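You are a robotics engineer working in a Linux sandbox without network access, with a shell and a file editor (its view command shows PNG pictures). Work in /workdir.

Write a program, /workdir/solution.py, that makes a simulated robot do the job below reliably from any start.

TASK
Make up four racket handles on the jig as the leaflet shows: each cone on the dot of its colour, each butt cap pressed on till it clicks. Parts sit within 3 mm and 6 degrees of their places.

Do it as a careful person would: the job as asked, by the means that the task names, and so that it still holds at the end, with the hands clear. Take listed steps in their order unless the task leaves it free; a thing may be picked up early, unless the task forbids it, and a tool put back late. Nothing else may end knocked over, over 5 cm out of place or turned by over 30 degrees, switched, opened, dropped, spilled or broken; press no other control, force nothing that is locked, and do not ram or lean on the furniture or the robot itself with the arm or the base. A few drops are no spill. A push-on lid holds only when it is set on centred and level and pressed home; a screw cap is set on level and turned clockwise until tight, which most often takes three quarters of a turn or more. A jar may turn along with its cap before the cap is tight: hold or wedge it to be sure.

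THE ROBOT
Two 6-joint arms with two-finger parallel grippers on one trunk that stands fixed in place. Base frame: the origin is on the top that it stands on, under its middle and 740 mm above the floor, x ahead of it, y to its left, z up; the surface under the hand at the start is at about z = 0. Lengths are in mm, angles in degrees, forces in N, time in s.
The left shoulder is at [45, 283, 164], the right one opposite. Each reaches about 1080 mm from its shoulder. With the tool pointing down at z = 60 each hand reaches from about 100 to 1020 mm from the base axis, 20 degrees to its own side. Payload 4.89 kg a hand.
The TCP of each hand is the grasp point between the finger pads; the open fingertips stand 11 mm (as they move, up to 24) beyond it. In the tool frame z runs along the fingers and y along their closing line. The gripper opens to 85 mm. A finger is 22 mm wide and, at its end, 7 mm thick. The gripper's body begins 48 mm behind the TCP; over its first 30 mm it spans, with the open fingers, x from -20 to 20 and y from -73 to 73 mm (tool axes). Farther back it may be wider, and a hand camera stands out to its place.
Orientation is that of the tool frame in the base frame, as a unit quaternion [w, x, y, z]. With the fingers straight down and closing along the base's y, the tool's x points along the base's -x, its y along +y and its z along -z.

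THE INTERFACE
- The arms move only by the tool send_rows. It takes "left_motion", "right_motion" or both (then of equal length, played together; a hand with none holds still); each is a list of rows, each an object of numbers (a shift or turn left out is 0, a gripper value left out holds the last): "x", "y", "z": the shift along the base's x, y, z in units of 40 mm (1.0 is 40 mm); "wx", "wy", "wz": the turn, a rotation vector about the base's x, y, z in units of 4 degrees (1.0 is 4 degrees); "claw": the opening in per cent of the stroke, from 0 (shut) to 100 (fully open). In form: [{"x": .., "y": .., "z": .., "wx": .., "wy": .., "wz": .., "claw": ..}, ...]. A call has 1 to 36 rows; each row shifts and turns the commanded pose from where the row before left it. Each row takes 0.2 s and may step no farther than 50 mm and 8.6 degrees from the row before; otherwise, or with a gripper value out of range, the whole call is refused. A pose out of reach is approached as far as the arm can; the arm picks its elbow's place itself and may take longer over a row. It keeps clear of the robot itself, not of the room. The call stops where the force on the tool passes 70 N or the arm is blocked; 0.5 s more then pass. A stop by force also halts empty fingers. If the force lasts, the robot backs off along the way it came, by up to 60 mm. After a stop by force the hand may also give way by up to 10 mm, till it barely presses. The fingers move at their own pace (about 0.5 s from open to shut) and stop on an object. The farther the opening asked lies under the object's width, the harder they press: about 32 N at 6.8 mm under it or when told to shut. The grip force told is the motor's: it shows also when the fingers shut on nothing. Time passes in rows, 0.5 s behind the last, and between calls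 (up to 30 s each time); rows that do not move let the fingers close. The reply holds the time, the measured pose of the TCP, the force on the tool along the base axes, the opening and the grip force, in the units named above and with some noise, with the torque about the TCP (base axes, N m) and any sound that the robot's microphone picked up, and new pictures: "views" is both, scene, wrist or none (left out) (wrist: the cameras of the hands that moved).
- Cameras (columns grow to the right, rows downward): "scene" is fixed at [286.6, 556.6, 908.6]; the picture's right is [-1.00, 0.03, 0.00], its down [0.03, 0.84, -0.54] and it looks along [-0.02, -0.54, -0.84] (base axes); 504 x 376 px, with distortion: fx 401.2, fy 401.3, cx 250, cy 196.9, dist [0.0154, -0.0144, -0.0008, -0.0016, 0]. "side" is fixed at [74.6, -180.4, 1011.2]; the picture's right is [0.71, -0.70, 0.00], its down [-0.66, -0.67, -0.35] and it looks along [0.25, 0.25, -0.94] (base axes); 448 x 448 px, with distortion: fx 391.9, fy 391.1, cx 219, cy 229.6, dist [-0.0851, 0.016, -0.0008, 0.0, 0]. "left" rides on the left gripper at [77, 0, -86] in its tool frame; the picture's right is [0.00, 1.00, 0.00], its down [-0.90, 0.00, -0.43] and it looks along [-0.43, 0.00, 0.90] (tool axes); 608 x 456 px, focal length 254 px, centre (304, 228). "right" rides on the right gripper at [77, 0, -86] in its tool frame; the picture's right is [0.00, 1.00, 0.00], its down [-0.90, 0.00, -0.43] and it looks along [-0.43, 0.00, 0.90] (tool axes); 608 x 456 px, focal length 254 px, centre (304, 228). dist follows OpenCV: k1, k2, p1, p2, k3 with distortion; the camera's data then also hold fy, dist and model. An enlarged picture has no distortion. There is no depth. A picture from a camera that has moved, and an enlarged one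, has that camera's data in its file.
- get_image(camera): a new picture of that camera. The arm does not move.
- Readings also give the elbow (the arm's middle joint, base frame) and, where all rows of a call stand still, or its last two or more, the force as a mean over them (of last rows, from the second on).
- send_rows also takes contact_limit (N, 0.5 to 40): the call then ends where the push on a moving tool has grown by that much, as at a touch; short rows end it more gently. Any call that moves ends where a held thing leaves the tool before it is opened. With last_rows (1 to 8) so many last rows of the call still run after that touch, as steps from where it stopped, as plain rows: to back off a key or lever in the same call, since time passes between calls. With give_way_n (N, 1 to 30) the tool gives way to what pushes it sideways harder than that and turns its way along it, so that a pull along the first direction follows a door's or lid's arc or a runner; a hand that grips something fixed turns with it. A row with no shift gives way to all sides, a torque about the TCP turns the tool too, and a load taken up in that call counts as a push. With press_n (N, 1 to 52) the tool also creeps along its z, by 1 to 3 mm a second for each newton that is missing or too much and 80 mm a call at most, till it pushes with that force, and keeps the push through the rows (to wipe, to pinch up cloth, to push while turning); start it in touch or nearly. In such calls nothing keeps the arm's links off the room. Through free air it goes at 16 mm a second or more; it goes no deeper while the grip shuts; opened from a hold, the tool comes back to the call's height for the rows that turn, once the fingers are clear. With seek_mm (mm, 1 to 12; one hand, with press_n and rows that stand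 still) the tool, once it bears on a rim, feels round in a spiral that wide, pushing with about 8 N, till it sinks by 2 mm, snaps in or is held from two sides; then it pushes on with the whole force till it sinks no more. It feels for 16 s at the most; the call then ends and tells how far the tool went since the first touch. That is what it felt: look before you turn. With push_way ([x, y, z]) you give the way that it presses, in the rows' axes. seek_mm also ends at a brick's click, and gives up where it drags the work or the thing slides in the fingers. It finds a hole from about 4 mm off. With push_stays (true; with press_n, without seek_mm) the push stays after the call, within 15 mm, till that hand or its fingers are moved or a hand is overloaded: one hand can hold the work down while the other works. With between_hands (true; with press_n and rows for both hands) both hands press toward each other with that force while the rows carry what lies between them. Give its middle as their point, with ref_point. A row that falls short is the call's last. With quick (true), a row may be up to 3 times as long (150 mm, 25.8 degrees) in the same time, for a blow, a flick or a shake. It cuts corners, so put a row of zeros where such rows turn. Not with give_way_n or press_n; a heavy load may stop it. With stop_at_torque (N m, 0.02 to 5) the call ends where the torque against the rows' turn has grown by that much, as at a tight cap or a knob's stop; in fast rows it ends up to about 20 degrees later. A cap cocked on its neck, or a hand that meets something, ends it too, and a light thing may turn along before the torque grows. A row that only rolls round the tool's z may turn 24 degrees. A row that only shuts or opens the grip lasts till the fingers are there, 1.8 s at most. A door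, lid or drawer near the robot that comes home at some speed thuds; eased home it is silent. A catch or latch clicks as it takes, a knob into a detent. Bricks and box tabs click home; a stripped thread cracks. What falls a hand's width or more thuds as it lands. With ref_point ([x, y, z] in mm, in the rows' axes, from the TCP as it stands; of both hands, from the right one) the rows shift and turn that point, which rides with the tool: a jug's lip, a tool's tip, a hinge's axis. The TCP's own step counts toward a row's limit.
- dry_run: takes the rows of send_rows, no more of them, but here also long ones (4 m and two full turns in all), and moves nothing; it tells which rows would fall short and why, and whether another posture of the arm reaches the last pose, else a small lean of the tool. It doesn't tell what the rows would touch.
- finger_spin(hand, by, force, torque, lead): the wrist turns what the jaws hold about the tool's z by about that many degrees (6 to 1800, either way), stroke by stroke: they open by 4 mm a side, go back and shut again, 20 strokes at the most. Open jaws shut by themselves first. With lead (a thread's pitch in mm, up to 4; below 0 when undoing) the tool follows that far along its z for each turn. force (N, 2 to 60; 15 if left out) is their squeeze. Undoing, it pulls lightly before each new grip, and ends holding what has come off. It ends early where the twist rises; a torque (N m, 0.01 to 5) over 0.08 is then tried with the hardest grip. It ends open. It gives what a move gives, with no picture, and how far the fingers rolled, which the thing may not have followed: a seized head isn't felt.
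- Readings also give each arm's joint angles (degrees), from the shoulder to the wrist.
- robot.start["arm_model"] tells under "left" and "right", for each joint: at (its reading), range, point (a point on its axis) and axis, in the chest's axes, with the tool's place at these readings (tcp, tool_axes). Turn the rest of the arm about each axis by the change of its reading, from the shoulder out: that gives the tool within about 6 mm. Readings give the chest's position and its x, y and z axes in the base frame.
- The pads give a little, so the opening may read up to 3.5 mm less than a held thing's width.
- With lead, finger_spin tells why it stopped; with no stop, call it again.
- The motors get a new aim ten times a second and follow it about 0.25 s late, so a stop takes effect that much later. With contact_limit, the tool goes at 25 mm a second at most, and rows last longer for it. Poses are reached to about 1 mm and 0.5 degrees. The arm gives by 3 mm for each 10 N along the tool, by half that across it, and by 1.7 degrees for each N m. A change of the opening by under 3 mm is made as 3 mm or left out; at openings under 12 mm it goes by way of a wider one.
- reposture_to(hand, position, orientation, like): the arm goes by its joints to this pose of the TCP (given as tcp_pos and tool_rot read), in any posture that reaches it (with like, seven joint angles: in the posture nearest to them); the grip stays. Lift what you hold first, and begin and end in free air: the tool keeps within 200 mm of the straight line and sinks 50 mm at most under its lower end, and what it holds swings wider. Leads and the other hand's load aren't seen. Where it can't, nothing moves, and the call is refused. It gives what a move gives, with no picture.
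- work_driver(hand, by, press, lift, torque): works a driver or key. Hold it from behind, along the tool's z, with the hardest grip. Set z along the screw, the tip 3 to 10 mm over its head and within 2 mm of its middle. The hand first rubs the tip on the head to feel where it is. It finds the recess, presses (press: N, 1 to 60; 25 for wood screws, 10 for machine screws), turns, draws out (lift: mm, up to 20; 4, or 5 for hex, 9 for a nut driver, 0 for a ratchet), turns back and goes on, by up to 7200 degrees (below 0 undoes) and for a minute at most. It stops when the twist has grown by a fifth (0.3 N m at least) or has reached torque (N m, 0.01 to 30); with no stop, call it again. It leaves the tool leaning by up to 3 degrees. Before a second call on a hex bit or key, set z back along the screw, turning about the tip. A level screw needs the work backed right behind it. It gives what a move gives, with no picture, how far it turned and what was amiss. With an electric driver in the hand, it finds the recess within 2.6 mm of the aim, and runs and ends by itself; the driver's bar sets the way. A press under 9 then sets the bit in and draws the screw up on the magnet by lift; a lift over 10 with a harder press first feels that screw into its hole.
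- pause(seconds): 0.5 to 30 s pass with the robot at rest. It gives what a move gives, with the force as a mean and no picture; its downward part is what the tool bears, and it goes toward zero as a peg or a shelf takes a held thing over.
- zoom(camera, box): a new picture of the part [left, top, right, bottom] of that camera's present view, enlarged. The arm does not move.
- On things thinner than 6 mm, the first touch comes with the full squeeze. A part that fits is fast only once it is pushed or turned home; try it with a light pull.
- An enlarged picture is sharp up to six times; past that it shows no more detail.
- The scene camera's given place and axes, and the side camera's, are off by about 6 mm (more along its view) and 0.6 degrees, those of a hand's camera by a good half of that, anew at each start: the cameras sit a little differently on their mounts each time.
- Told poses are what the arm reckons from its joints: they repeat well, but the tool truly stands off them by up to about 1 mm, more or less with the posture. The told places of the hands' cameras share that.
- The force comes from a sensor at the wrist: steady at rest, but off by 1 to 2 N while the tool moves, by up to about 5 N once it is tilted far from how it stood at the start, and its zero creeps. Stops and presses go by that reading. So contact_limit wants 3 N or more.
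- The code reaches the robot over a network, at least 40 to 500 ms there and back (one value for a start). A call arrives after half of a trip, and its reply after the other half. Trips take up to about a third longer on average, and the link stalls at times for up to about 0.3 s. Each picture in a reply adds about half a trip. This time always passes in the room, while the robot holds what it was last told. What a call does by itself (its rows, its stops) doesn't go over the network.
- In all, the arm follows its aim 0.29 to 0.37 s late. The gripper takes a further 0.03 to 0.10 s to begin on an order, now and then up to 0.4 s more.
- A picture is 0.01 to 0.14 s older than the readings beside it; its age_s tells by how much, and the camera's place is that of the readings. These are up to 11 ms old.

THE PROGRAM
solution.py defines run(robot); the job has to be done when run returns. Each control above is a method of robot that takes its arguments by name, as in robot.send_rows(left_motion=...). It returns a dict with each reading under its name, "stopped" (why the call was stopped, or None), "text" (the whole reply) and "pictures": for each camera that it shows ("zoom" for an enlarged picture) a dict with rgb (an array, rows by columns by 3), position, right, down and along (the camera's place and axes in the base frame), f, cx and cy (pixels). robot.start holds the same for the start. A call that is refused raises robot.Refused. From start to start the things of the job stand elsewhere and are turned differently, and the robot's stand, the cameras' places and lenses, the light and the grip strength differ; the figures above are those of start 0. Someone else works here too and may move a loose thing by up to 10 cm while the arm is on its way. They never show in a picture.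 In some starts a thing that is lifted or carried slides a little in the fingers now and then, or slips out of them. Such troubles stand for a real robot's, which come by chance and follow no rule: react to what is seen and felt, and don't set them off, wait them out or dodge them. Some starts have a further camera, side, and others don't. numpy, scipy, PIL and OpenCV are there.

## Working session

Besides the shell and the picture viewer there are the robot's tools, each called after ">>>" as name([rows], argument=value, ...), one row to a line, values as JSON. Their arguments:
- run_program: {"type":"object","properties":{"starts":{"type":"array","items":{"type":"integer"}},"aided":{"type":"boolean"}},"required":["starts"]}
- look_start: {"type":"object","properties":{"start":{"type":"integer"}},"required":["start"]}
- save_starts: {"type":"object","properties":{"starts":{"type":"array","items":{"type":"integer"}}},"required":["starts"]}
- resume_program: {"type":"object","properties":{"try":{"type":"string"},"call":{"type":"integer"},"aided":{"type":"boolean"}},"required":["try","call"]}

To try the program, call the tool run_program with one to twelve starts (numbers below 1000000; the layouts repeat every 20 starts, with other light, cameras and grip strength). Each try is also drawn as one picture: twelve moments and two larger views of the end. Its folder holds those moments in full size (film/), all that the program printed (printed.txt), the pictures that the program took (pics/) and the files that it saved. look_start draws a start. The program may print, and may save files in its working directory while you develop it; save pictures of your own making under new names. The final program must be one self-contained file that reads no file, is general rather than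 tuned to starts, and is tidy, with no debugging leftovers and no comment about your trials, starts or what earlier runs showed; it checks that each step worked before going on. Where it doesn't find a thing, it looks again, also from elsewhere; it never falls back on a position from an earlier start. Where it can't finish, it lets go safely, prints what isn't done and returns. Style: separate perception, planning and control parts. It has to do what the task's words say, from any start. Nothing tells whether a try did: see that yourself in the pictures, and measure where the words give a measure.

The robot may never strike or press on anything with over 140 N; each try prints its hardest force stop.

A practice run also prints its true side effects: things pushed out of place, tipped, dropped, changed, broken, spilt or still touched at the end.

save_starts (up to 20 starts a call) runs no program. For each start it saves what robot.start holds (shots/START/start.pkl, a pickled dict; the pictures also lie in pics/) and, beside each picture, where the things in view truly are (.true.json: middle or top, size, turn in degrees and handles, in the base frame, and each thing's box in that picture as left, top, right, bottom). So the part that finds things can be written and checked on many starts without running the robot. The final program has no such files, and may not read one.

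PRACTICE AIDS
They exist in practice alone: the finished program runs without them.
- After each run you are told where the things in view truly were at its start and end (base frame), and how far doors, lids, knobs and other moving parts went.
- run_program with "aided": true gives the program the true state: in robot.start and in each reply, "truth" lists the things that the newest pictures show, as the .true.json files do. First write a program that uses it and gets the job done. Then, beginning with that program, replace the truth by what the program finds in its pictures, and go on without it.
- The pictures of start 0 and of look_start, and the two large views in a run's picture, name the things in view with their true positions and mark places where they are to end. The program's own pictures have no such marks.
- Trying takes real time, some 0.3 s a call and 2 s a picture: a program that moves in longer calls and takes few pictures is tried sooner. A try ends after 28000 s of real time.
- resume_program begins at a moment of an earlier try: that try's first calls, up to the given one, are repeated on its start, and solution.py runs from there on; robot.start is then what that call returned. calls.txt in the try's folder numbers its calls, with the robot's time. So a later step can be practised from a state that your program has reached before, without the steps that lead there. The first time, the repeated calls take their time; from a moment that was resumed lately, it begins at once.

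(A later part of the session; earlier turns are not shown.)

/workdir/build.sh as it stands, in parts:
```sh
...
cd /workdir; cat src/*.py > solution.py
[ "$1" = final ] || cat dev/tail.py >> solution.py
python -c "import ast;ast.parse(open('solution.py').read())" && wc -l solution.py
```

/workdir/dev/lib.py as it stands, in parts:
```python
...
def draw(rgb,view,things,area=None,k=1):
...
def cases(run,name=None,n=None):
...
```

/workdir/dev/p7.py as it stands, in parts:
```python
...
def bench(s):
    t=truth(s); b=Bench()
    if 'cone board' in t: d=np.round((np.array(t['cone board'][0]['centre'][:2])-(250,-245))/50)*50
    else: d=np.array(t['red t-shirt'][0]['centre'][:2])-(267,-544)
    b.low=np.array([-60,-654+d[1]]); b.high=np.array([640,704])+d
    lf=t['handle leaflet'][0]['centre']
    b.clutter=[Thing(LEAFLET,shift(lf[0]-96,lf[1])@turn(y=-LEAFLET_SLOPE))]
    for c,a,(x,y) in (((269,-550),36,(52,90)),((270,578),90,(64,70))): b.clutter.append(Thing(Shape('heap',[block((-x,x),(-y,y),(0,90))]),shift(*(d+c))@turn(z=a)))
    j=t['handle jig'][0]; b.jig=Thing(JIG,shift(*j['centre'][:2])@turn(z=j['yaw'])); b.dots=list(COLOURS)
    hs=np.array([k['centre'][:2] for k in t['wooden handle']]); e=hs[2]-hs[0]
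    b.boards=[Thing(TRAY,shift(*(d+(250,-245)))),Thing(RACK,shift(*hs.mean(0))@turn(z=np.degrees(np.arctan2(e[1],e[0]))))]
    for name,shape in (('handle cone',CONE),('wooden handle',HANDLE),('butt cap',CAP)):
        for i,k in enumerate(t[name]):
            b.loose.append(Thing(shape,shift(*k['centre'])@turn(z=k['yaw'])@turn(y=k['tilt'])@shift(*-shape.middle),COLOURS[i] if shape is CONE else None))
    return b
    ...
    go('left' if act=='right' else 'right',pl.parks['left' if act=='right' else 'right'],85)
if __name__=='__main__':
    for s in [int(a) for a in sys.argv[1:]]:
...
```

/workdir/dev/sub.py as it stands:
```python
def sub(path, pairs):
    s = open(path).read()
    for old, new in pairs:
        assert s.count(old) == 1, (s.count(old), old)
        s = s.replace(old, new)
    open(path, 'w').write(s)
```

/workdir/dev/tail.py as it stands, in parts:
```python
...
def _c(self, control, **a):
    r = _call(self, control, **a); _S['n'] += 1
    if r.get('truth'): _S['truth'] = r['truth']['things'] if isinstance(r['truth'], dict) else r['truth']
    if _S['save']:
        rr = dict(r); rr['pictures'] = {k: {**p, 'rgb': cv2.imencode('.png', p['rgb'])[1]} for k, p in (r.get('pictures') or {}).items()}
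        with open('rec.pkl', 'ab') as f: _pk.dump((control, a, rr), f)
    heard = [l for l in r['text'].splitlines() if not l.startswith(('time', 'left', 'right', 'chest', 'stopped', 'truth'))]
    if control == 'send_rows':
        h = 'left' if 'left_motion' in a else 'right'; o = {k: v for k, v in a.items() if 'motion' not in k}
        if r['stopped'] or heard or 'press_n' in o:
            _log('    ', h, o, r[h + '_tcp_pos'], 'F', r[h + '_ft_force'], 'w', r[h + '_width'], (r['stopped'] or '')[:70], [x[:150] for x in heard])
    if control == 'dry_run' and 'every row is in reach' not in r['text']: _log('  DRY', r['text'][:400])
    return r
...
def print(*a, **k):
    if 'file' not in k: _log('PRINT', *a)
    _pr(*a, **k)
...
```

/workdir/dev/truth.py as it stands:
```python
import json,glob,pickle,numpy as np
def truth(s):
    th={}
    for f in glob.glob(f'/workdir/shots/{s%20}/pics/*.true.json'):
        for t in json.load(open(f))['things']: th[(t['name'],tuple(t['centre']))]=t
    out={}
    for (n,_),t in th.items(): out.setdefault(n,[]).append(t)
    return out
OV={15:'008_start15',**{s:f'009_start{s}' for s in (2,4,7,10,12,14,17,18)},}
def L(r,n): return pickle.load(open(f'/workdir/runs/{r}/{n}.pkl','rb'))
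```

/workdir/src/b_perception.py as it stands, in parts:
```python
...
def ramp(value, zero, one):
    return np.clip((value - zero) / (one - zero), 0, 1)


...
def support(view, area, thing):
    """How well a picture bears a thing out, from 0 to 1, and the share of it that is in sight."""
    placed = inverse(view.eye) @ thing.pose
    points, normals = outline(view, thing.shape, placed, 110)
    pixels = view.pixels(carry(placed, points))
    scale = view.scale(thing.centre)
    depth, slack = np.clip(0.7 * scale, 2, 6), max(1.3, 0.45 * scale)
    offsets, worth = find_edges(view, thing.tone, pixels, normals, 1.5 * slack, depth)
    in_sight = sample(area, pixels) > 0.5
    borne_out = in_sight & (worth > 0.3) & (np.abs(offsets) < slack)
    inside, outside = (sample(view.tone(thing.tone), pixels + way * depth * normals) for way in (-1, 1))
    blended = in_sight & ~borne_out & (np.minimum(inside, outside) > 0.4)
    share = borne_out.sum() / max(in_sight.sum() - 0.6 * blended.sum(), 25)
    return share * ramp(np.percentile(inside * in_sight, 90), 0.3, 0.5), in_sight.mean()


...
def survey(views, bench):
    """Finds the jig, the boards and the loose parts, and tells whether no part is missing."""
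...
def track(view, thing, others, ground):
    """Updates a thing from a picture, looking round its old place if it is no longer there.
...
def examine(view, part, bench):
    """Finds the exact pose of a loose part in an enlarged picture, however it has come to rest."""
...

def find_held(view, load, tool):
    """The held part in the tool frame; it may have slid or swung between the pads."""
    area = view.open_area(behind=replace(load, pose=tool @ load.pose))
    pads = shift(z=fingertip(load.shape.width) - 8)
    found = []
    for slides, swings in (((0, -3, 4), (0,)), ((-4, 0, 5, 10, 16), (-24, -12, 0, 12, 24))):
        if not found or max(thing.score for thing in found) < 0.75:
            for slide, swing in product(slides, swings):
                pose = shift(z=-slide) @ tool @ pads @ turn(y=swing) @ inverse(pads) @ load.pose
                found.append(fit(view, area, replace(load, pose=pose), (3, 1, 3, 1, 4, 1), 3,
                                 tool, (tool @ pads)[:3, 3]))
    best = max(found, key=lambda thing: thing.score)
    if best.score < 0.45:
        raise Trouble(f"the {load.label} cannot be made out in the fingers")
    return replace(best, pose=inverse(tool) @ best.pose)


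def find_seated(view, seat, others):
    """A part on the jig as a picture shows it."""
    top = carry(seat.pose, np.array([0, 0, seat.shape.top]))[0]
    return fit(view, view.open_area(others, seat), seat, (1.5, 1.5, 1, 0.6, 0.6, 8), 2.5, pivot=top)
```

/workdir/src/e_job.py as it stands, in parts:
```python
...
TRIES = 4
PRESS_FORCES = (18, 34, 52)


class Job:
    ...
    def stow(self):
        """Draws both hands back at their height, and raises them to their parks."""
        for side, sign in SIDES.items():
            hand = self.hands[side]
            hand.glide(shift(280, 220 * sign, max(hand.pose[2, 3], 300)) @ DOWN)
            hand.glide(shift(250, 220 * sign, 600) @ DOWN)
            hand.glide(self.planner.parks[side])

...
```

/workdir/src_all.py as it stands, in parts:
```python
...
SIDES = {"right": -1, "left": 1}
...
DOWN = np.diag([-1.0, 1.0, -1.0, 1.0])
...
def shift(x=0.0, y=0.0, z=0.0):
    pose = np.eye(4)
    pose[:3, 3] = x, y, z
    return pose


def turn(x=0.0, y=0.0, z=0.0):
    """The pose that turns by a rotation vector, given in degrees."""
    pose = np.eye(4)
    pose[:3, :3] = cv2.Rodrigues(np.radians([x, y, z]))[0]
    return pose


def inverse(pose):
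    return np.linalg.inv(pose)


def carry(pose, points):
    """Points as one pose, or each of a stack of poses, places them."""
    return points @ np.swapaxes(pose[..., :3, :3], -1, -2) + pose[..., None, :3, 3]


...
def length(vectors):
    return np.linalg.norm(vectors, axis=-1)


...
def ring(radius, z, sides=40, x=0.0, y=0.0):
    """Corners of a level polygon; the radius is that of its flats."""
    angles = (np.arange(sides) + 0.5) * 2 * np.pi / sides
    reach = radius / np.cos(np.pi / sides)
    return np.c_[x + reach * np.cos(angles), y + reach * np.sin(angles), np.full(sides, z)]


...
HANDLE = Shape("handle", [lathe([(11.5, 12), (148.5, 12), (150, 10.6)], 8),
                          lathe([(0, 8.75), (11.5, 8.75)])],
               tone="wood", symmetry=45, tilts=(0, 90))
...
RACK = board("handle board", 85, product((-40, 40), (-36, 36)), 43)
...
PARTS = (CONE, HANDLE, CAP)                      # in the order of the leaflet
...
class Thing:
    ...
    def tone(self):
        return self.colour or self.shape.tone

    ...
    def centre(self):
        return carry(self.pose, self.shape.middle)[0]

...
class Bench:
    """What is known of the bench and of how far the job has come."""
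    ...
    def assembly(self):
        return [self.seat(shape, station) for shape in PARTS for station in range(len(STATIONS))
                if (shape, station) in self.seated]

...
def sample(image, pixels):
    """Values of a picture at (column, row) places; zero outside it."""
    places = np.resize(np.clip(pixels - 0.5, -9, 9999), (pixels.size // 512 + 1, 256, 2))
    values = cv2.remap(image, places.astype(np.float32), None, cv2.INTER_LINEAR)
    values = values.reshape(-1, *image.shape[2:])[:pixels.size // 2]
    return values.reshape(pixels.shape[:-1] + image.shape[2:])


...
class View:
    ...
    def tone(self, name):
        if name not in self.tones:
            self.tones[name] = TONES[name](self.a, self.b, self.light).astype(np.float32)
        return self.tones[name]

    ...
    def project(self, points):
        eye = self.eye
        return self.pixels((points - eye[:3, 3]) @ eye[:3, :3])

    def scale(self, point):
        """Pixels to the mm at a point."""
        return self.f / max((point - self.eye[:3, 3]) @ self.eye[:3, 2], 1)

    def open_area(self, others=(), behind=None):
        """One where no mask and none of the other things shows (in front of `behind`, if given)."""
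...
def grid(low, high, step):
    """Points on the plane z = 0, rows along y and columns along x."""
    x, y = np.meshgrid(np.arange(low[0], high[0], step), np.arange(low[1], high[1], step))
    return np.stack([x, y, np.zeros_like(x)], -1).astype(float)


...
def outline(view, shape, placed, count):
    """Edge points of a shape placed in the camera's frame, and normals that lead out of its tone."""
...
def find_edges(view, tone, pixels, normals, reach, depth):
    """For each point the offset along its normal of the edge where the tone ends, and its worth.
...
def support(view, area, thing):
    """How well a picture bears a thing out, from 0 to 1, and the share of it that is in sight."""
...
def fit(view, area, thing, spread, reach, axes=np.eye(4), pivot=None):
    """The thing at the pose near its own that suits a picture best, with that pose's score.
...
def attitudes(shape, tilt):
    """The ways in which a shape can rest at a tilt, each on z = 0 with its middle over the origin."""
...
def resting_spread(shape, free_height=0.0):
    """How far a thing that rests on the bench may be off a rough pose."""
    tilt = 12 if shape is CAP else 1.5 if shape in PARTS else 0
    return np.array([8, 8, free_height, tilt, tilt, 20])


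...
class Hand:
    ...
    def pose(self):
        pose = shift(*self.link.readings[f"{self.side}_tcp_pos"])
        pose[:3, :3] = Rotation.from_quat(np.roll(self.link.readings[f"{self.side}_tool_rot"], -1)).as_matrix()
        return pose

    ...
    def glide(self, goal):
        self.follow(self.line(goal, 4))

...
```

```bash
cd /workdir && python - <<'E'
import sys; sys.path.insert(0,'dev')
from sub import sub
sub('src/e_job.py',[
('''        """Draws both hands back at their height, and raises them to their parks."""
        for side, sign in SIDES.items():
            hand = self.hands[side]
            hand.glide(shift(280, 220 * sign, max(hand.pose[2, 3], 300)) @ DOWN)
''','''        """Lifts both hands over the leaflet, draws them from under the shelf and parks them."""
        for side, sign in SIDES.items():
            hand = self.hands[side]
            hand.glide(shift(z=max(OVER_LEAFLET - hand.pose[2, 3], 0)) @ hand.pose)
            hand.glide(shift(280, 220 * sign, hand.pose[2, 3]) @ DOWN)
'''),
("PRESS_FORCES = (18, 34, 52)\n","PRESS_FORCES = (18, 34, 52)\nOVER_LEAFLET = 325.0   # a height of the TCP at which the hand passes over the leaflet\n")])
sub('dev/tail.py',[("('time', 'left', 'right', 'chest', 'stopped', 'truth')","('time', 'left', 'right', 'chest', 'stopped', 'truth', 'head pan')")])
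E
sed -n 76,125p runs/016_start21/log.txt | cut -c1-200; ls runs/016_start21/*.jpg | head -60 | xargs -n1 basename | tr '\n' ' '
```

```text
[165  363s]       cone board [ 249.6 -194.1    4. ] h0.4 t0.0 s0.94
[165  363s]       handle board [243.7 340.4   4. ] h15.1 t0.0 s0.92
[165  363s]       handle [291.4 316.4  83. ] h10.4 t1.4 s0.95 ERR [-3.6  2.4 -0. ] yaw -4.6 tilt 0
[165  363s]       handle [199.1 364.   83. ] h14.8 t0.4 s0.94 ERR [-0.9 -0.  -0. ] yaw -0.2 tilt 0
[165  363s]       handle [213.1 294.8  83. ] h-9.6 t0.8 s0.93 ERR [-4.9  0.8 -0. ] yaw 20.4 tilt 0
[165  363s]       handle [271.6 383.8  83. ] h32.5 t0.9 s0.88 ERR [-5.4 -0.2  0. ] yaw 17.5 tilt 0
[165  363s]       butt cap [ 312.2 -108.4   11.9] h7.6 t17.7 s1.00 ERR [-1.8  1.6 -0.1] yaw 6.6 tilt 21
[165  363s]       butt cap [ 309.8 -280.4   11.5] h28.2 t16.0 s0.99 ERR [-0.2  0.6 -0.5] yaw -20.8 tilt 19
[165  363s]       butt cap [ 206.5 -158.3   15.5] h1.2 t0.0 s0.98 ERR [-0.5  0.7 -0.5] yaw 1.2 tilt 0
[165  363s]       butt cap [ 254.9 -266.5   15.5] h25.9 t0.0 s0.97 ERR [-0.1  0.5 -0.5] yaw -0.1 tilt 0
[165  363s] == handle 0
[170  384s]   plan right c2.3 g0 open39 lean0 pick1.1 [198.6 364.  148.2]
[171  384s]     track True handle [275.5 382.5  83. ] h48.3 t0.2 s0.85 ERR [-1.5 -1.5  0. ] yaw -11.7 tilt 0 moved [ 3.9 -1.2  0. ]
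[172  385s]   examine handle [198.7 362.6  83. ] h14.8 t0.0 s0.69 ERR [-1.3 -1.4 -0. ] yaw -0.2 tilt 0
[174  387s]   plan right c1.6 g0 open39 lean0 pick1.1 [198.7 362.6 148.2]
[182  401s]     track True jig [158.1  74.5  25.8] h90.4 t0.0 s1.00 ERR [ -1.9  -0.5 -35.2] yaw 0.4 tilt 0 moved [-1.2 -1.5  0. ]
[183  402s]   held handle [158.  -29.  222.9] h89.8 t0.5 s0.98 ERR [-1.  -1.  -1.1] yaw -0.2 tilt 0 moved [0.6 0.7 0.5] [-0.2 -0.2  0.1]
[185  405s]   lower from [158.3 -30.5 129.2] t0.2
[188  414s]      right {'contact_limit': 8} [159.2, -29.9, 204.0] F [0.6, 0.0, 0.9] w 24.0 stopped in row 9 (right hand): the force on the tool changed by as muc []
[188  414s]   lower True [158.4 -30.7  63.3] F [0.6, 0.0, 0.9]
[192  419s]   seated handle [158.5 -30.8 138.4] h90.8 t0.2 s1.00 ERR [-1.5 -0.8 -0.6] yaw 0.8 tilt 0 off [-0.2 -0.5 -0.6]
[192  419s] == handle 1
[195  423s]   plan right c3.4 g0 open39 lean0 pick2.0 [275.6 382.7 148.2]
[197  424s]   examine handle [275.2 382.6  83. ] h60.1 t0.0 s0.85 ERR [-0.8 -1.4 -0. ] yaw 0.1 tilt 0
[199  425s]   plan right c2.5 g0 open39 lean0 pick1.9 [275.2 382.6 148.2]
[208  441s]   held handle [157.9  40.3 222.5] h90.1 t0.1 s0.95 ERR [-1.1 -0.7 -0.5] yaw 0.1 tilt 0 moved [-0.2  1.3  1.7] [ 0.2 -0.2  0. ]
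[209  442s]   lower from [158.6  39.5 128.8] t0.2
[212  453s]      right {'contact_limit': 8} [159.9, 40.0, 205.3] F [0.4, 0.1, 1.3] w 24.0 stopped in row 9 (right hand): the force on the tool changed by as muc []
[212  453s]   lower True [158.9  40.5  63.4] F [0.4, 0.1, 1.3]
[216  458s]   seated handle [159.   39.7 138.7] h90.5 t0.2 s1.00 ERR [-1.  -0.3 -0.3] yaw 0.5 tilt 0 off [ 0.3 -0.1 -0.3]
[216  458s] == handle 2
[218  461s]   plan right c1.9 g0 open39 lean0 pick1.1 [293.5 313.1 148.2]
[219  462s]     track True handle [259.3 275.   20. ] h-74.8 t89.3 s0.82 ERR [ 42.3 -18.  -63. ] yaw 0.2 tilt 0 moved [ 40.6 -18.  -63. ]
[220  462s]   examine handle [293.  313.1  83. ] h15.0 t0.0 s0.94 ERR [-1.  -0.9 -0. ] yaw -0.0 tilt 0
[222  464s]   plan right c1.4 g0 open39 lean0 pick1.1 [293.  313.1 148.2]
[230  477s]   held handle [156.8 109.5 222.9] h90.6 t0.6 s0.98 ERR [-1.2 -0.5 -1.1] yaw -0.4 tilt 1 moved [0.3 1.1 1.5] [-0.2 -0.4 -0.1]
[232  480s]   lower from [158.4 110.  128.6] t0.2
[235  489s]      right {'contact_limit': 8} [159.6, 110.0, 204.9] F [0.5, -0.3, 1.1] w 24.0 stopped in row 10 (right hand): the force on the tool changed by as mu []
[235  489s]   lower True [158.4 110.3  63.2] F [0.5, -0.3, 1.1]
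[239  495s]   seated handle [158.4 110.  138.5] h91.1 t0.2 s1.00 ERR [-1.6  0.  -0.5] yaw 0.1 tilt 0 off [-0.  -0.2 -0.5]
[239  495s] == handle 3
[239  495s]   plan None
[243  499s]     track True handle [255.4 272.7  20. ] h-74.9 t88.7 s0.77 ERR [ 39.4 -20.3 -63. ] yaw 0.1 tilt 0 moved [-3.9 -2.3 -0. ]
[244  500s]   examine handle [256.9 271.7  25. ] h105.8 t93.9 s0.58 ERR [ 40.9 -21.3 -58. ] yaw 0.8 tilt 0
[244  500s]   plan None
[247  505s]   plan right c5.0 g1.2 open39 lean5 pick3.3 [319.1 288.4  43.8]
[248  505s]     track True handle [259.5 276.2  25. ] h104.7 t94.7 s0.85 ERR [ 43.5 -16.8 -58. ] yaw -0.3 tilt 0 moved [ 2.7  4.5 -0. ]
[249  506s]   examine handle [259.  275.8  22.9] h8.4 t93.8 s0.73 ERR [ 43.  -17.2 -60.1] yaw -6.6 tilt 0
[251  509s]   plan right c4.8 g1.2 open39 lean4 pick3.2 [321.3 292.3  41.9]
[256  518s] PRINT Trouble: the fingers have missed the handle
o014_survey.jpg o056_survey.jpg o061_examine.jpg o072_held.jpg o080_seated.jpg o084_examine.jpg o094_held.jpg o102_seated.jpg o111_examine.jpg o122_held.jpg o131_seated.jpg o135_examine.jpg o146_held.jpg o154_seated.jpg o165_survey.jpg o172_examine.jpg o183_held.jpg o192_seated.jpg o197_examine.jpg o208_held.jpg o216_seated.jpg o220_examine.jpg o230_held.jpg o239_seated.jpg o244_examine.jpg o249_examine.jpg o268_survey.jpg o274_examine.jpg o284_held.jpg o292_seated.jpg o304_survey.jpg o310_examine.jpg o321_held.jpg o321_seated.jpg o328_seated.jpg o333_seated.jpg o345_examine.jpg o356_held.jpg o356_seated.jpg o364_seated.jpg o369_seated.jpg o383_examine.jpg o394_held.jpg o394_seated.jpg o402_seated.jpg o407_seated.jpg o419_examine.jpg o431_held.jpg o431_seated.jpg o439_held.jpg o439_seated.jpg o449_seated.jpg o454_seated.jpg 
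```

```bash
cd /workdir && cat > dev/r7.py <<'E'
from lib import *
ims=[]
for n in (219,243):
  for name,k,(view,th,others,g),truth in cases('016_start21','track',n):
    if th.shape is HANDLE and th.centre[1]<300:
        area=view.open_area(others,behind=th); f=fit(view,area,th,resting_spread(th.shape),6)
        real=Thing(HANDLE,shift(217,293,8)@turn(z=15)); r=fit(view,view.open_area(others,behind=real),real,resting_spread(HANDLE),6)
        print(n,th.centre,f.centre,f.score,support(view,area,f),'real',r.centre,r.score)
        u=view.project(th.centre).astype(int); im=draw(view.rgb,view,[f],area,k=3); im0=draw(view.rgb,view,[],None,k=3)
        x,y=np.clip(u*3-(300,225),0,(608*3-600,456*3-450)); ims.append(np.vstack([im[y:y+450,x:x+600],im0[y:y+450,x:x+600]]))
ims.append(np.vstack([cv2.imread(f'runs/016_start21/o{n}_examine.jpg')[:450,:600] for n in (244,249)]))
cv2.imwrite('v/a.png',np.hstack(ims))
E
python dev/r7.py
```

```text
219 [218.71 293.    83.  ] [219.37 291.21  83.  ] 0.5700712589073634 (np.float64(0.5700712589073634), np.float64(1.0)) real [217.03 292.39  83.  ] 0.5609756097560976
243 [259.29 274.97  20.  ] [255.43 272.68  20.  ] 0.7731958762886598 (np.float64(0.7731958762886598), np.float64(1.0)) real [215.34 292.59  83.  ] 0.7352941176470588
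```

View /workdir/v/a.png

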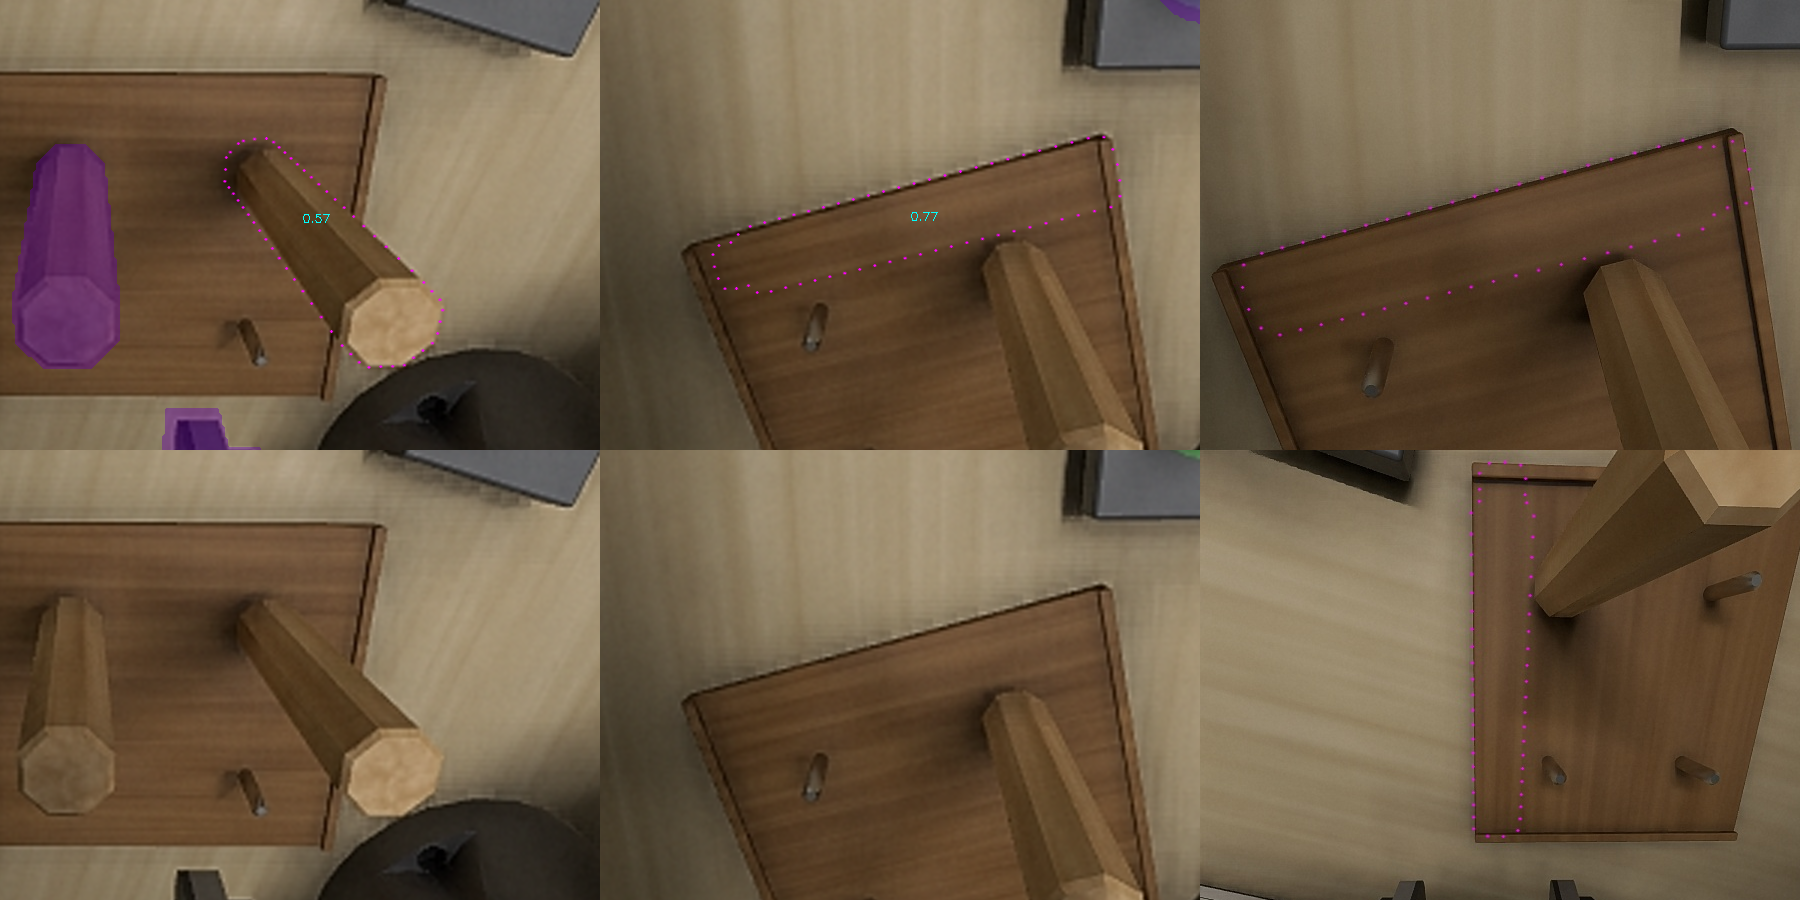

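```bash
cd /workdir && cat > dev/r8.py <<'E'
from lib import *
runs=sorted(f.split('/')[-2] for f in glob.glob('runs/01[36]*/cases.pkl'))
for run in runs:
    out=[]
    for name,k,(view,part,b),truth in cases(run,'examine'):
        if part.shape is HANDLE and part.tilt<10 and len(out)<3:
            rack=[t for t in b.boards if t.shape is RACK]
            if not rack: continue
            area=view.open_area(b.loose)
            pts=carry(rack[0].pose,grid((-75,-68),(75,68),3).reshape(-1,3)+(0,0,8)); px=view.project(pts); ok=sample(area,px)>.9
            hp=view.project(carry(part.pose,np.vstack([ring(5,z,8) for z in range(20,110,5)])))
            q=lambda im,p: np.percentile(sample(im,p),(10,50,90)).round(2).tolist()
            out.append(f'   cam {view.camera.balance.round()} board a{q(view.a,px[ok])} b{q(view.b,px[ok])[1]} L{q(view.light,px[ok])[1]} handle a{q(view.a,hp)} b{q(view.b,hp)} L{q(view.light,hp)[1]}')
    print(run); print('\n'.join(out[::2]))
E
python dev/r8.py
```

```text
013_start22
   cam [193. 172. 128.] board a[0.2, 0.22, 0.29] b0.28 L0.45 handle a[0.15, 0.17, 0.18] b[0.17, 0.21, 0.25] L0.74
   cam [193. 172. 128.] board a[0.17, 0.19, 0.23] b0.17 L0.56 handle a[0.1, 0.12, 0.14] b[0.15, 0.19, 0.34] L0.52
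013_start24
   cam [158. 134. 101.] board a[0.19, 0.21, 0.28] b0.23 L0.46 handle a[0.13, 0.15, 0.17] b[0.17, 0.19, 0.23] L0.71
   cam [158. 134. 101.] board a[0.17, 0.19, 0.24] b0.15 L0.75 handle a[0.09, 0.11, 0.13] b[0.1, 0.17, 0.32] L0.7
013_start32
   cam [176. 146. 104.] board a[0.19, 0.21, 0.28] b0.24 L0.41 handle a[0.14, 0.15, 0.18] b[0.26, 0.31, 0.43] L0.4
   cam [176. 146. 104.] board a[0.17, 0.19, 0.23] b0.17 L0.52 handle a[0.12, 0.14, 0.17] b[0.35, 0.4, 0.45] L0.35
013_start34
   cam [159. 138.  97.] board a[0.2, 0.22, 0.27] b0.29 L0.37 handle a[0.14, 0.16, 0.18] b[0.19, 0.23, 0.28] L0.6
   cam [159. 138.  97.] board a[0.19, 0.21, 0.27] b0.23 L0.55 handle a[0.1, 0.12, 0.15] b[0.41, 0.45, 0.51] L0.31
016_start21
   cam [154. 138. 108.] board a[0.19, 0.21, 0.24] b0.23 L0.41 handle a[0.18, 0.2, 0.22] b[0.23, 0.25, 0.31] L0.47
   cam [154. 138. 108.] board a[0.19, 0.2, 0.22] b0.2 L0.49 handle a[0.17, 0.18, 0.21] b[0.22, 0.26, 0.29] L0.51
016_start23
   cam [185. 166. 129.] board a[0.18, 0.21, 0.28] b0.24 L0.46 handle a[0.14, 0.15, 0.17] b[0.18, 0.2, 0.22] L0.72
   cam [185. 166. 129.] board a[0.16, 0.18, 0.23] b0.15 L0.59 handle a[0.09, 0.11, 0.13] b[0.13, 0.16, 0.21] L0.64
016_start25
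   cam [233. 198. 143.] board a[0.2, 0.22, 0.26] b0.27 L0.51 handle a[0.13, 0.15, 0.18] b[0.2, 0.23, 0.27] L0.82
   cam [233. 198. 143.] board a[0.17, 0.19, 0.22] b0.18 L0.61 handle a[0.09, 0.11, 0.13] b[0.17, 0.21, 0.32] L0.53
016_start27

016_start28
   cam [176. 161. 122.] board a[0.19, 0.21, 0.24] b0.24 L0.5 handle a[0.15, 0.17, 0.19] b[0.19, 0.23, 0.27] L0.61
   cam [176. 161. 122.] board a[0.16, 0.19, 0.27] b0.2 L0.36 handle a[0.14, 0.15, 0.18] b[0.25, 0.29, 0.32] L0.46
016_start29
   cam [235. 204. 149.] board a[0.19, 0.21, 0.22] b0.23 L0.56 handle a[0.16, 0.19, 0.22] b[0.21, 0.24, 0.3] L0.65
   cam [235. 204. 149.] board a[0.19, 0.21, 0.22] b0.23 L0.56 handle a[0.16, 0.18, 0.19] b[0.21, 0.23, 0.25] L0.6
016_start33
   cam [224. 200. 154.] board a[0.19, 0.21, 0.24] b0.22 L0.5 handle a[0.15, 0.17, 0.18] b[0.22, 0.25, 0.28] L0.52
   cam [224. 200. 154.] board a[0.19, 0.21, 0.23] b0.25 L0.53 handle a[0.12, 0.15, 0.16] b[0.19, 0.22, 0.25] L0.53
016_start37
   cam [219. 183. 134.] board a[0.2, 0.22, 0.24] b0.27 L0.49 handle a[0.15, 0.17, 0.19] b[0.21, 0.23, 0.27] L0.69
   cam [219. 183. 134.] board a[0.18, 0.21, 0.24] b0.24 L0.48 handle a[0.06, 0.08, 0.11] b[0.08, 0.12, 0.16] L1.0
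```

```bash
cd /workdir && cat > dev/r9.py <<'E'
from lib import *
runs=sorted(f.split('/')[-2] for f in glob.glob('runs/01[36]*/cases.pkl'))
def steps(view,area,thing):
    placed = inverse(view.eye) @ thing.pose
    points, normals = outline(view, thing.shape, placed, 110)
    pixels = view.pixels(carry(placed, points)); scale = view.scale(thing.centre)
    depth, slack = np.clip(0.7 * scale, 2, 6), max(1.3, 0.45 * scale)
    offsets, worth = find_edges(view, thing.tone, pixels, normals, 1.5 * slack, depth)
    in_sight = sample(area, pixels) > 0.5
    borne = in_sight & (worth > 0.3) & (np.abs(offsets) < slack)
    i,o=(sample(view.tone(thing.tone), pixels + w * depth * normals) for w in (-1, 1))
    ci,co=(sample(view.contrast, pixels + w * depth * normals) for w in (-1, 1))
    st=length(ci-co)/(ci[:,0]+co[:,0]+.1)*2
    return st[borne],st[in_sight&~borne&(np.minimum(i,o)>.4)],st[in_sight&~borne&(np.minimum(i,o)<=.4)]
D={}
for run in runs:
    for name,k,a,truth in cases(run):
        if name=='examine': view,th,b=a; others=[o for o in b.loose+b.assembly() if o is not th]
        elif name=='track' and a[1].shape in PARTS: view,th,others,_=a
        else: continue
        nm={'cone':'handle cone','handle':'wooden handle','butt cap':'butt cap'}[th.shape.name]
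        if not any(t['name']==nm and length(th.centre-t['centre'])<5 for t in truth): continue
        area=view.open_area(others,behind=th); f=fit(view,area,th,resting_spread(th.shape),4)
        for j,x in enumerate(steps(view,area,f)): D.setdefault((name,th.shape.name,'true',j),[]).append(x)
        if th.shape is HANDLE:
            g=Thing(HANDLE,shift(th.centre[0]+25,th.centre[1]+20,8)@attitudes(HANDLE,90)[k%36])
            area=view.open_area(others+[f]); g=fit(view,area,g,resting_spread(HANDLE),4)
            for j,x in enumerate(steps(view,area,g)): D.setdefault((name,th.shape.name,'false',j),[]).append(x)
for k in sorted(D):
    x=np.concatenate(D[k]); print(k,len(x),np.percentile(x,(10,25,50,75,90)) if len(x) else '')
E
time python dev/r9.py
```

```text
('examine', 'butt cap', 'true', 0) 6462 [0.78 0.92 1.06 1.49 1.72]
('examine', 'butt cap', 'true', 1) 94 [0.03 0.07 0.24 0.42 0.68]
('examine', 'butt cap', 'true', 2) 1199 [0.42 0.76 0.94 1.11 1.25]
('examine', 'cone', 'true', 0) 2882 [1.09 1.78 2.83 4.32 5.78]
('examine', 'cone', 'true', 1) 19 [0.47 0.66 0.83 1.08 1.46]
('examine', 'cone', 'true', 2) 282 [0.36 0.67 1.1  1.99 2.86]
('examine', 'handle', 'false', 0) 419 [0.05 0.07 0.1  0.21 0.89]
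('examine', 'handle', 'false', 1) 179 [0.02 0.03 0.04 0.07 0.13]
('examine', 'handle', 'false', 2) 1993 [0.02 0.03 0.06 0.1  0.17]
('examine', 'handle', 'true', 0) 4272 [0.21 0.32 0.49 0.72 0.96]
('examine', 'handle', 'true', 1) 130 [0.09 0.14 0.22 0.33 0.47]
('examine', 'handle', 'true', 2) 266 [0.13 0.19 0.35 0.59 0.96]
('track', 'butt cap', 'true', 0) 30705 [0.82 0.95 1.07 1.2  1.31]
('track', 'butt cap', 'true', 1) 318 [0.35 0.42 0.5  0.7  0.89]
('track', 'butt cap', 'true', 2) 2483 [0.69 0.88 1.11 1.26 1.39]
('track', 'cone', 'true', 0) 7253 [1.2  1.57 2.52 3.48 4.54]
('track', 'cone', 'true', 1) 1 [0.15 0.15 0.15 0.15 0.15]
('track', 'cone', 'true', 2) 116 [0.56 0.92 1.42 1.94 2.95]
('track', 'handle', 'false', 0) 1788 [0.06 0.09 0.15 0.7  0.83]
('track', 'handle', 'false', 1) 671 [0.03 0.04 0.06 0.09 0.17]
('track', 'handle', 'false', 2) 5923 [0.03 0.04 0.07 0.12 0.22]
('track', 'handle', 'true', 0) 8884 [0.21 0.32 0.46 0.67 0.86]
('track', 'handle', 'true', 1) 560 [0.11 0.16 0.27 0.4  0.5 ]
('track', 'handle', 'true', 2) 954 [0.13 0.2  0.32 0.48 0.62]
real	1m39.171s
user	1m38.776s
sys	0m0.568s
```

```bash
cd /workdir && python - <<'E'
import sys; sys.path.insert(0,'dev')
from sub import sub
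sub('src/b_perception.py',[
('''    borne_out = in_sight & (worth > 0.3) & (np.abs(offsets) < slack)
    inside, outside = (sample(view.tone(thing.tone), pixels + way * depth * normals) for way in (-1, 1))
    blended = in_sight & ~borne_out & (np.minimum(inside, outside) > 0.4)
    share = borne_out.sum() / max(in_sight.sum() - 0.6 * blended.sum(), 25)
    return share * ramp(np.percentile(inside * in_sight, 90), 0.3, 0.5), in_sight.mean()
''','''    within, without = (sample(view.contrast, pixels + way * depth * normals) for way in (-1, 1))
    distinct = in_sight * ramp(length(within - without) / (within + without + 0.1)[:, 0], 0.035, 0.08)
    toned = in_sight * sample(view.tone(thing.tone), pixels - depth * normals)
    borne_out = distinct[(worth > 0.3) & (np.abs(offsets) < slack)].sum()
    against_its_like = distinct[(worth <= 0.3) & (toned > 0.15)].sum()
    share = borne_out / max(in_sight.sum() - 0.8 * against_its_like, 25)
    return share * ramp(np.percentile(toned, 90), 0.3, 0.5), in_sight.mean()
''')])
E
cat > dev/reg.py <<'E'
from lib import *
from multiprocessing import Pool
NM={'cone':'handle cone','handle':'wooden handle','butt cap':'butt cap','jig':'handle jig'}
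def err(th,truth):
    c=[k for k in truth if k['name']==NM.get(th.shape.name,th.shape.name)]
    if not c: return None,None
    w=np.array([1,1,th.shape in PARTS]); k=min(c,key=lambda k:length((th.centre-k['centre'])*w)); return length((th.centre-k['centre'])*w),k
def one(run):
    out=[];S={}
    for name,n,a,truth in cases(run):
        if name not in KINDS: continue
        try:
            if name=='track':
                view,th,others,g=a; e0,_=err(th,truth)
                b=Bench(); b.boards=BO.get(run,[]); g=flat if g[1]=='flat' else b.ground
                ok=track(view,th,others,g)
                if not ok:
                    if e0 is not None and e0<5: out.append(f'{n} track MISS {th.label}')
                    continue
                res=[th]
            elif name=='examine':
                BO[run]=a[2].boards; examine(*a); res=[a[1]]
            elif name=='find_held':
                r=find_held(*a); res=[replace(r,pose=a[2]@r.pose)]
            elif name=='find_seated': res=[find_seated(*a)]
            elif name=='survey':
                ok=survey(*a); BO[run]=a[1].boards; res=[a[1].jig]+a[1].boards+a[1].loose
                if not ok or len(a[1].boards)<2: out.append(f'{n} survey INCOMPLETE {len(a[1].loose)} {len(a[1].boards)}')
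        except Trouble as e: out.append(f'{n} {name} TROUBLE {e}'); continue
        for th in res:
            e,k=err(th,truth)
            if e is None: continue
            S.setdefault((name,th.shape.name),[]).append((e,th.score))
            if e>{'survey':9,'track':6}.get(name,3) or th.score<.55: out.append(f"{n} {name} {th.label} e{e:.1f} s{th.score:.2f} t{th.tilt:.0f}/{k['tilt']}")
    return run,out,S
BO={}
KINDS=sys.argv[2].split(',') if len(sys.argv)>2 else ('track','examine','find_held','find_seated','survey')
if __name__=='__main__':
    cv2.setNumThreads(1)
    runs=sorted(f.split('/')[-2] for f in glob.glob(f'runs/{sys.argv[1]}*/cases.pkl') if '016_start27' not in f); A={}
    for run,out,S in Pool(2).imap(one,runs):
        print(run,'; '.join(out)); sys.stdout.flush()
        for k,v in S.items(): A.setdefault(k,[]).extend(v)
    for k in sorted(A):
        v=np.array(A[k]); print(k,len(v),'err',np.percentile(v[:,0],(50,95,100)).round(1),'score',np.percentile(v[:,1],(0,5,50)))
E
export OMP_NUM_THREADS=1 OPENBLAS_NUM_THREADS=1; time python dev/reg.py '01[36]'
```

```text
013_start22 160 examine yellow cone e4.7 s0.99 t80/80; 454 track MISS cone board
013_start24 104 find_seated blue cone e1.3 s0.54 t0/0; 346 track butt cap e9.2 s0.70 t56/0
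013_start32 210 track handle e7.6 s0.48 t1/0
013_start34 14 survey red cone e9.5 s1.00 t80/80; 14 survey butt cap e9.2 s1.00 t0/0; 14 survey butt cap e9.3 s0.95 t0/0; 107 track MISS butt cap; 108 examine red cone e3.5 s1.00 t80/80
016_start21 219 track handle e78.0 s0.73 t89/0; 243 track handle e77.1 s0.69 t89/0; 244 examine TROUBLE the handle is not where it was; 248 track handle e74.5 s0.64 t95/0; 249 examine handle e75.9 s0.54 t94/0; 418 track MISS cone board
016_start23 14 survey handle e9.2 s0.96 t2/0; 14 survey handle e9.4 s0.91 t2/0; 103 find_seated blue cone e2.1 s0.54 t0/0
016_start25 61 track MISS red cone; 126 find_seated blue cone e2.6 s0.54 t0/0; 405 find_held butt cap e3.4 s0.71 t5/1
016_start28 14 survey yellow cone e9.2 s1.00 t1/0; 14 survey green cone e9.4 s1.00 t0/0; 14 survey butt cap e9.3 s1.00 t20/22; 14 survey butt cap e9.0 s0.99 t21/24
016_start29 14 survey green cone e9.4 s1.00 t0/0; 14 survey blue cone e10.5 s1.00 t1/0
016_start33 101 find_seated blue cone e1.5 s0.55 t0/0
016_start37 61 track butt cap e84.9 s0.86 t69/0; 83 track butt cap e85.8 s0.80 t71/0; 102 track butt cap e84.8 s0.80 t104/0; 117 find_held red cone e3.2 s0.79 t12/0; 121 find_held red cone e7.3 s0.77 t15/12; 148 track MISS cone board
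('examine', 'butt cap') 48 err [1.  1.7 1.9] score [0.72 0.74 0.83]
('examine', 'cone') 46 err [1.  1.5 4.7] score [0.71 0.79 0.92]
('examine', 'handle') 54 err [ 0.7  1.8 75.9] score [0.54 0.66 0.94]
('find_held', 'butt cap') 48 err [1.3 2.1 3.4] score [0.71 0.74 0.87]
('find_held', 'cone') 48 err [1.5 2.8 7.3] score [0.77 0.8  0.98]
('find_held', 'handle') 44 err [1.3 2.  2. ] score [0.91 0.93 0.98]
('find_seated', 'butt cap') 88 err [1.  1.7 1.9] score [0.89 0.93 1.  ]
('find_seated', 'cone') 44 err [1.8 2.6 2.7] score [0.54 0.54 0.62]
('find_seated', 'handle') 92 err [0.9 1.7 2.1] score [0.87 0.94 1.  ]
('survey', 'butt cap') 198 err [2.3 7.7 9.3] score [0.94 0.96 0.98]
('survey', 'cone') 92 err [ 3.3  9.1 10.5] score [0.97 0.98 1.  ]
('survey', 'handle') 140 err [2.  7.4 9.4] score [0.76 0.86 0.92]
('survey', 'jig') 51 err [1.1 7.1 8.1] score [0.72 0.73 0.91]
('track', 'butt cap') 211 err [ 1.1  3.1 85.8] score [0.61 0.75 0.95]
('track', 'cone') 105 err [1.  1.9 3.7] score [0.81 0.91 1.  ]
('track', 'cone board') 89 err [1.6 3.5 4.3] score [0.55 0.75 0.89]
('track', 'handle') 131 err [ 1.1  3.9 78. ] score [0.48 0.65 0.88]
('track', 'handle board') 65 err [1.1 2.3 3.2] score [0.67 0.86 1.  ]
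('track', 'jig') 313 err [0.8 1.5 3.5] score [0.81 0.89 0.99]
real	5m18.030s
user	9m59.847s
sys	0m1.592s
```

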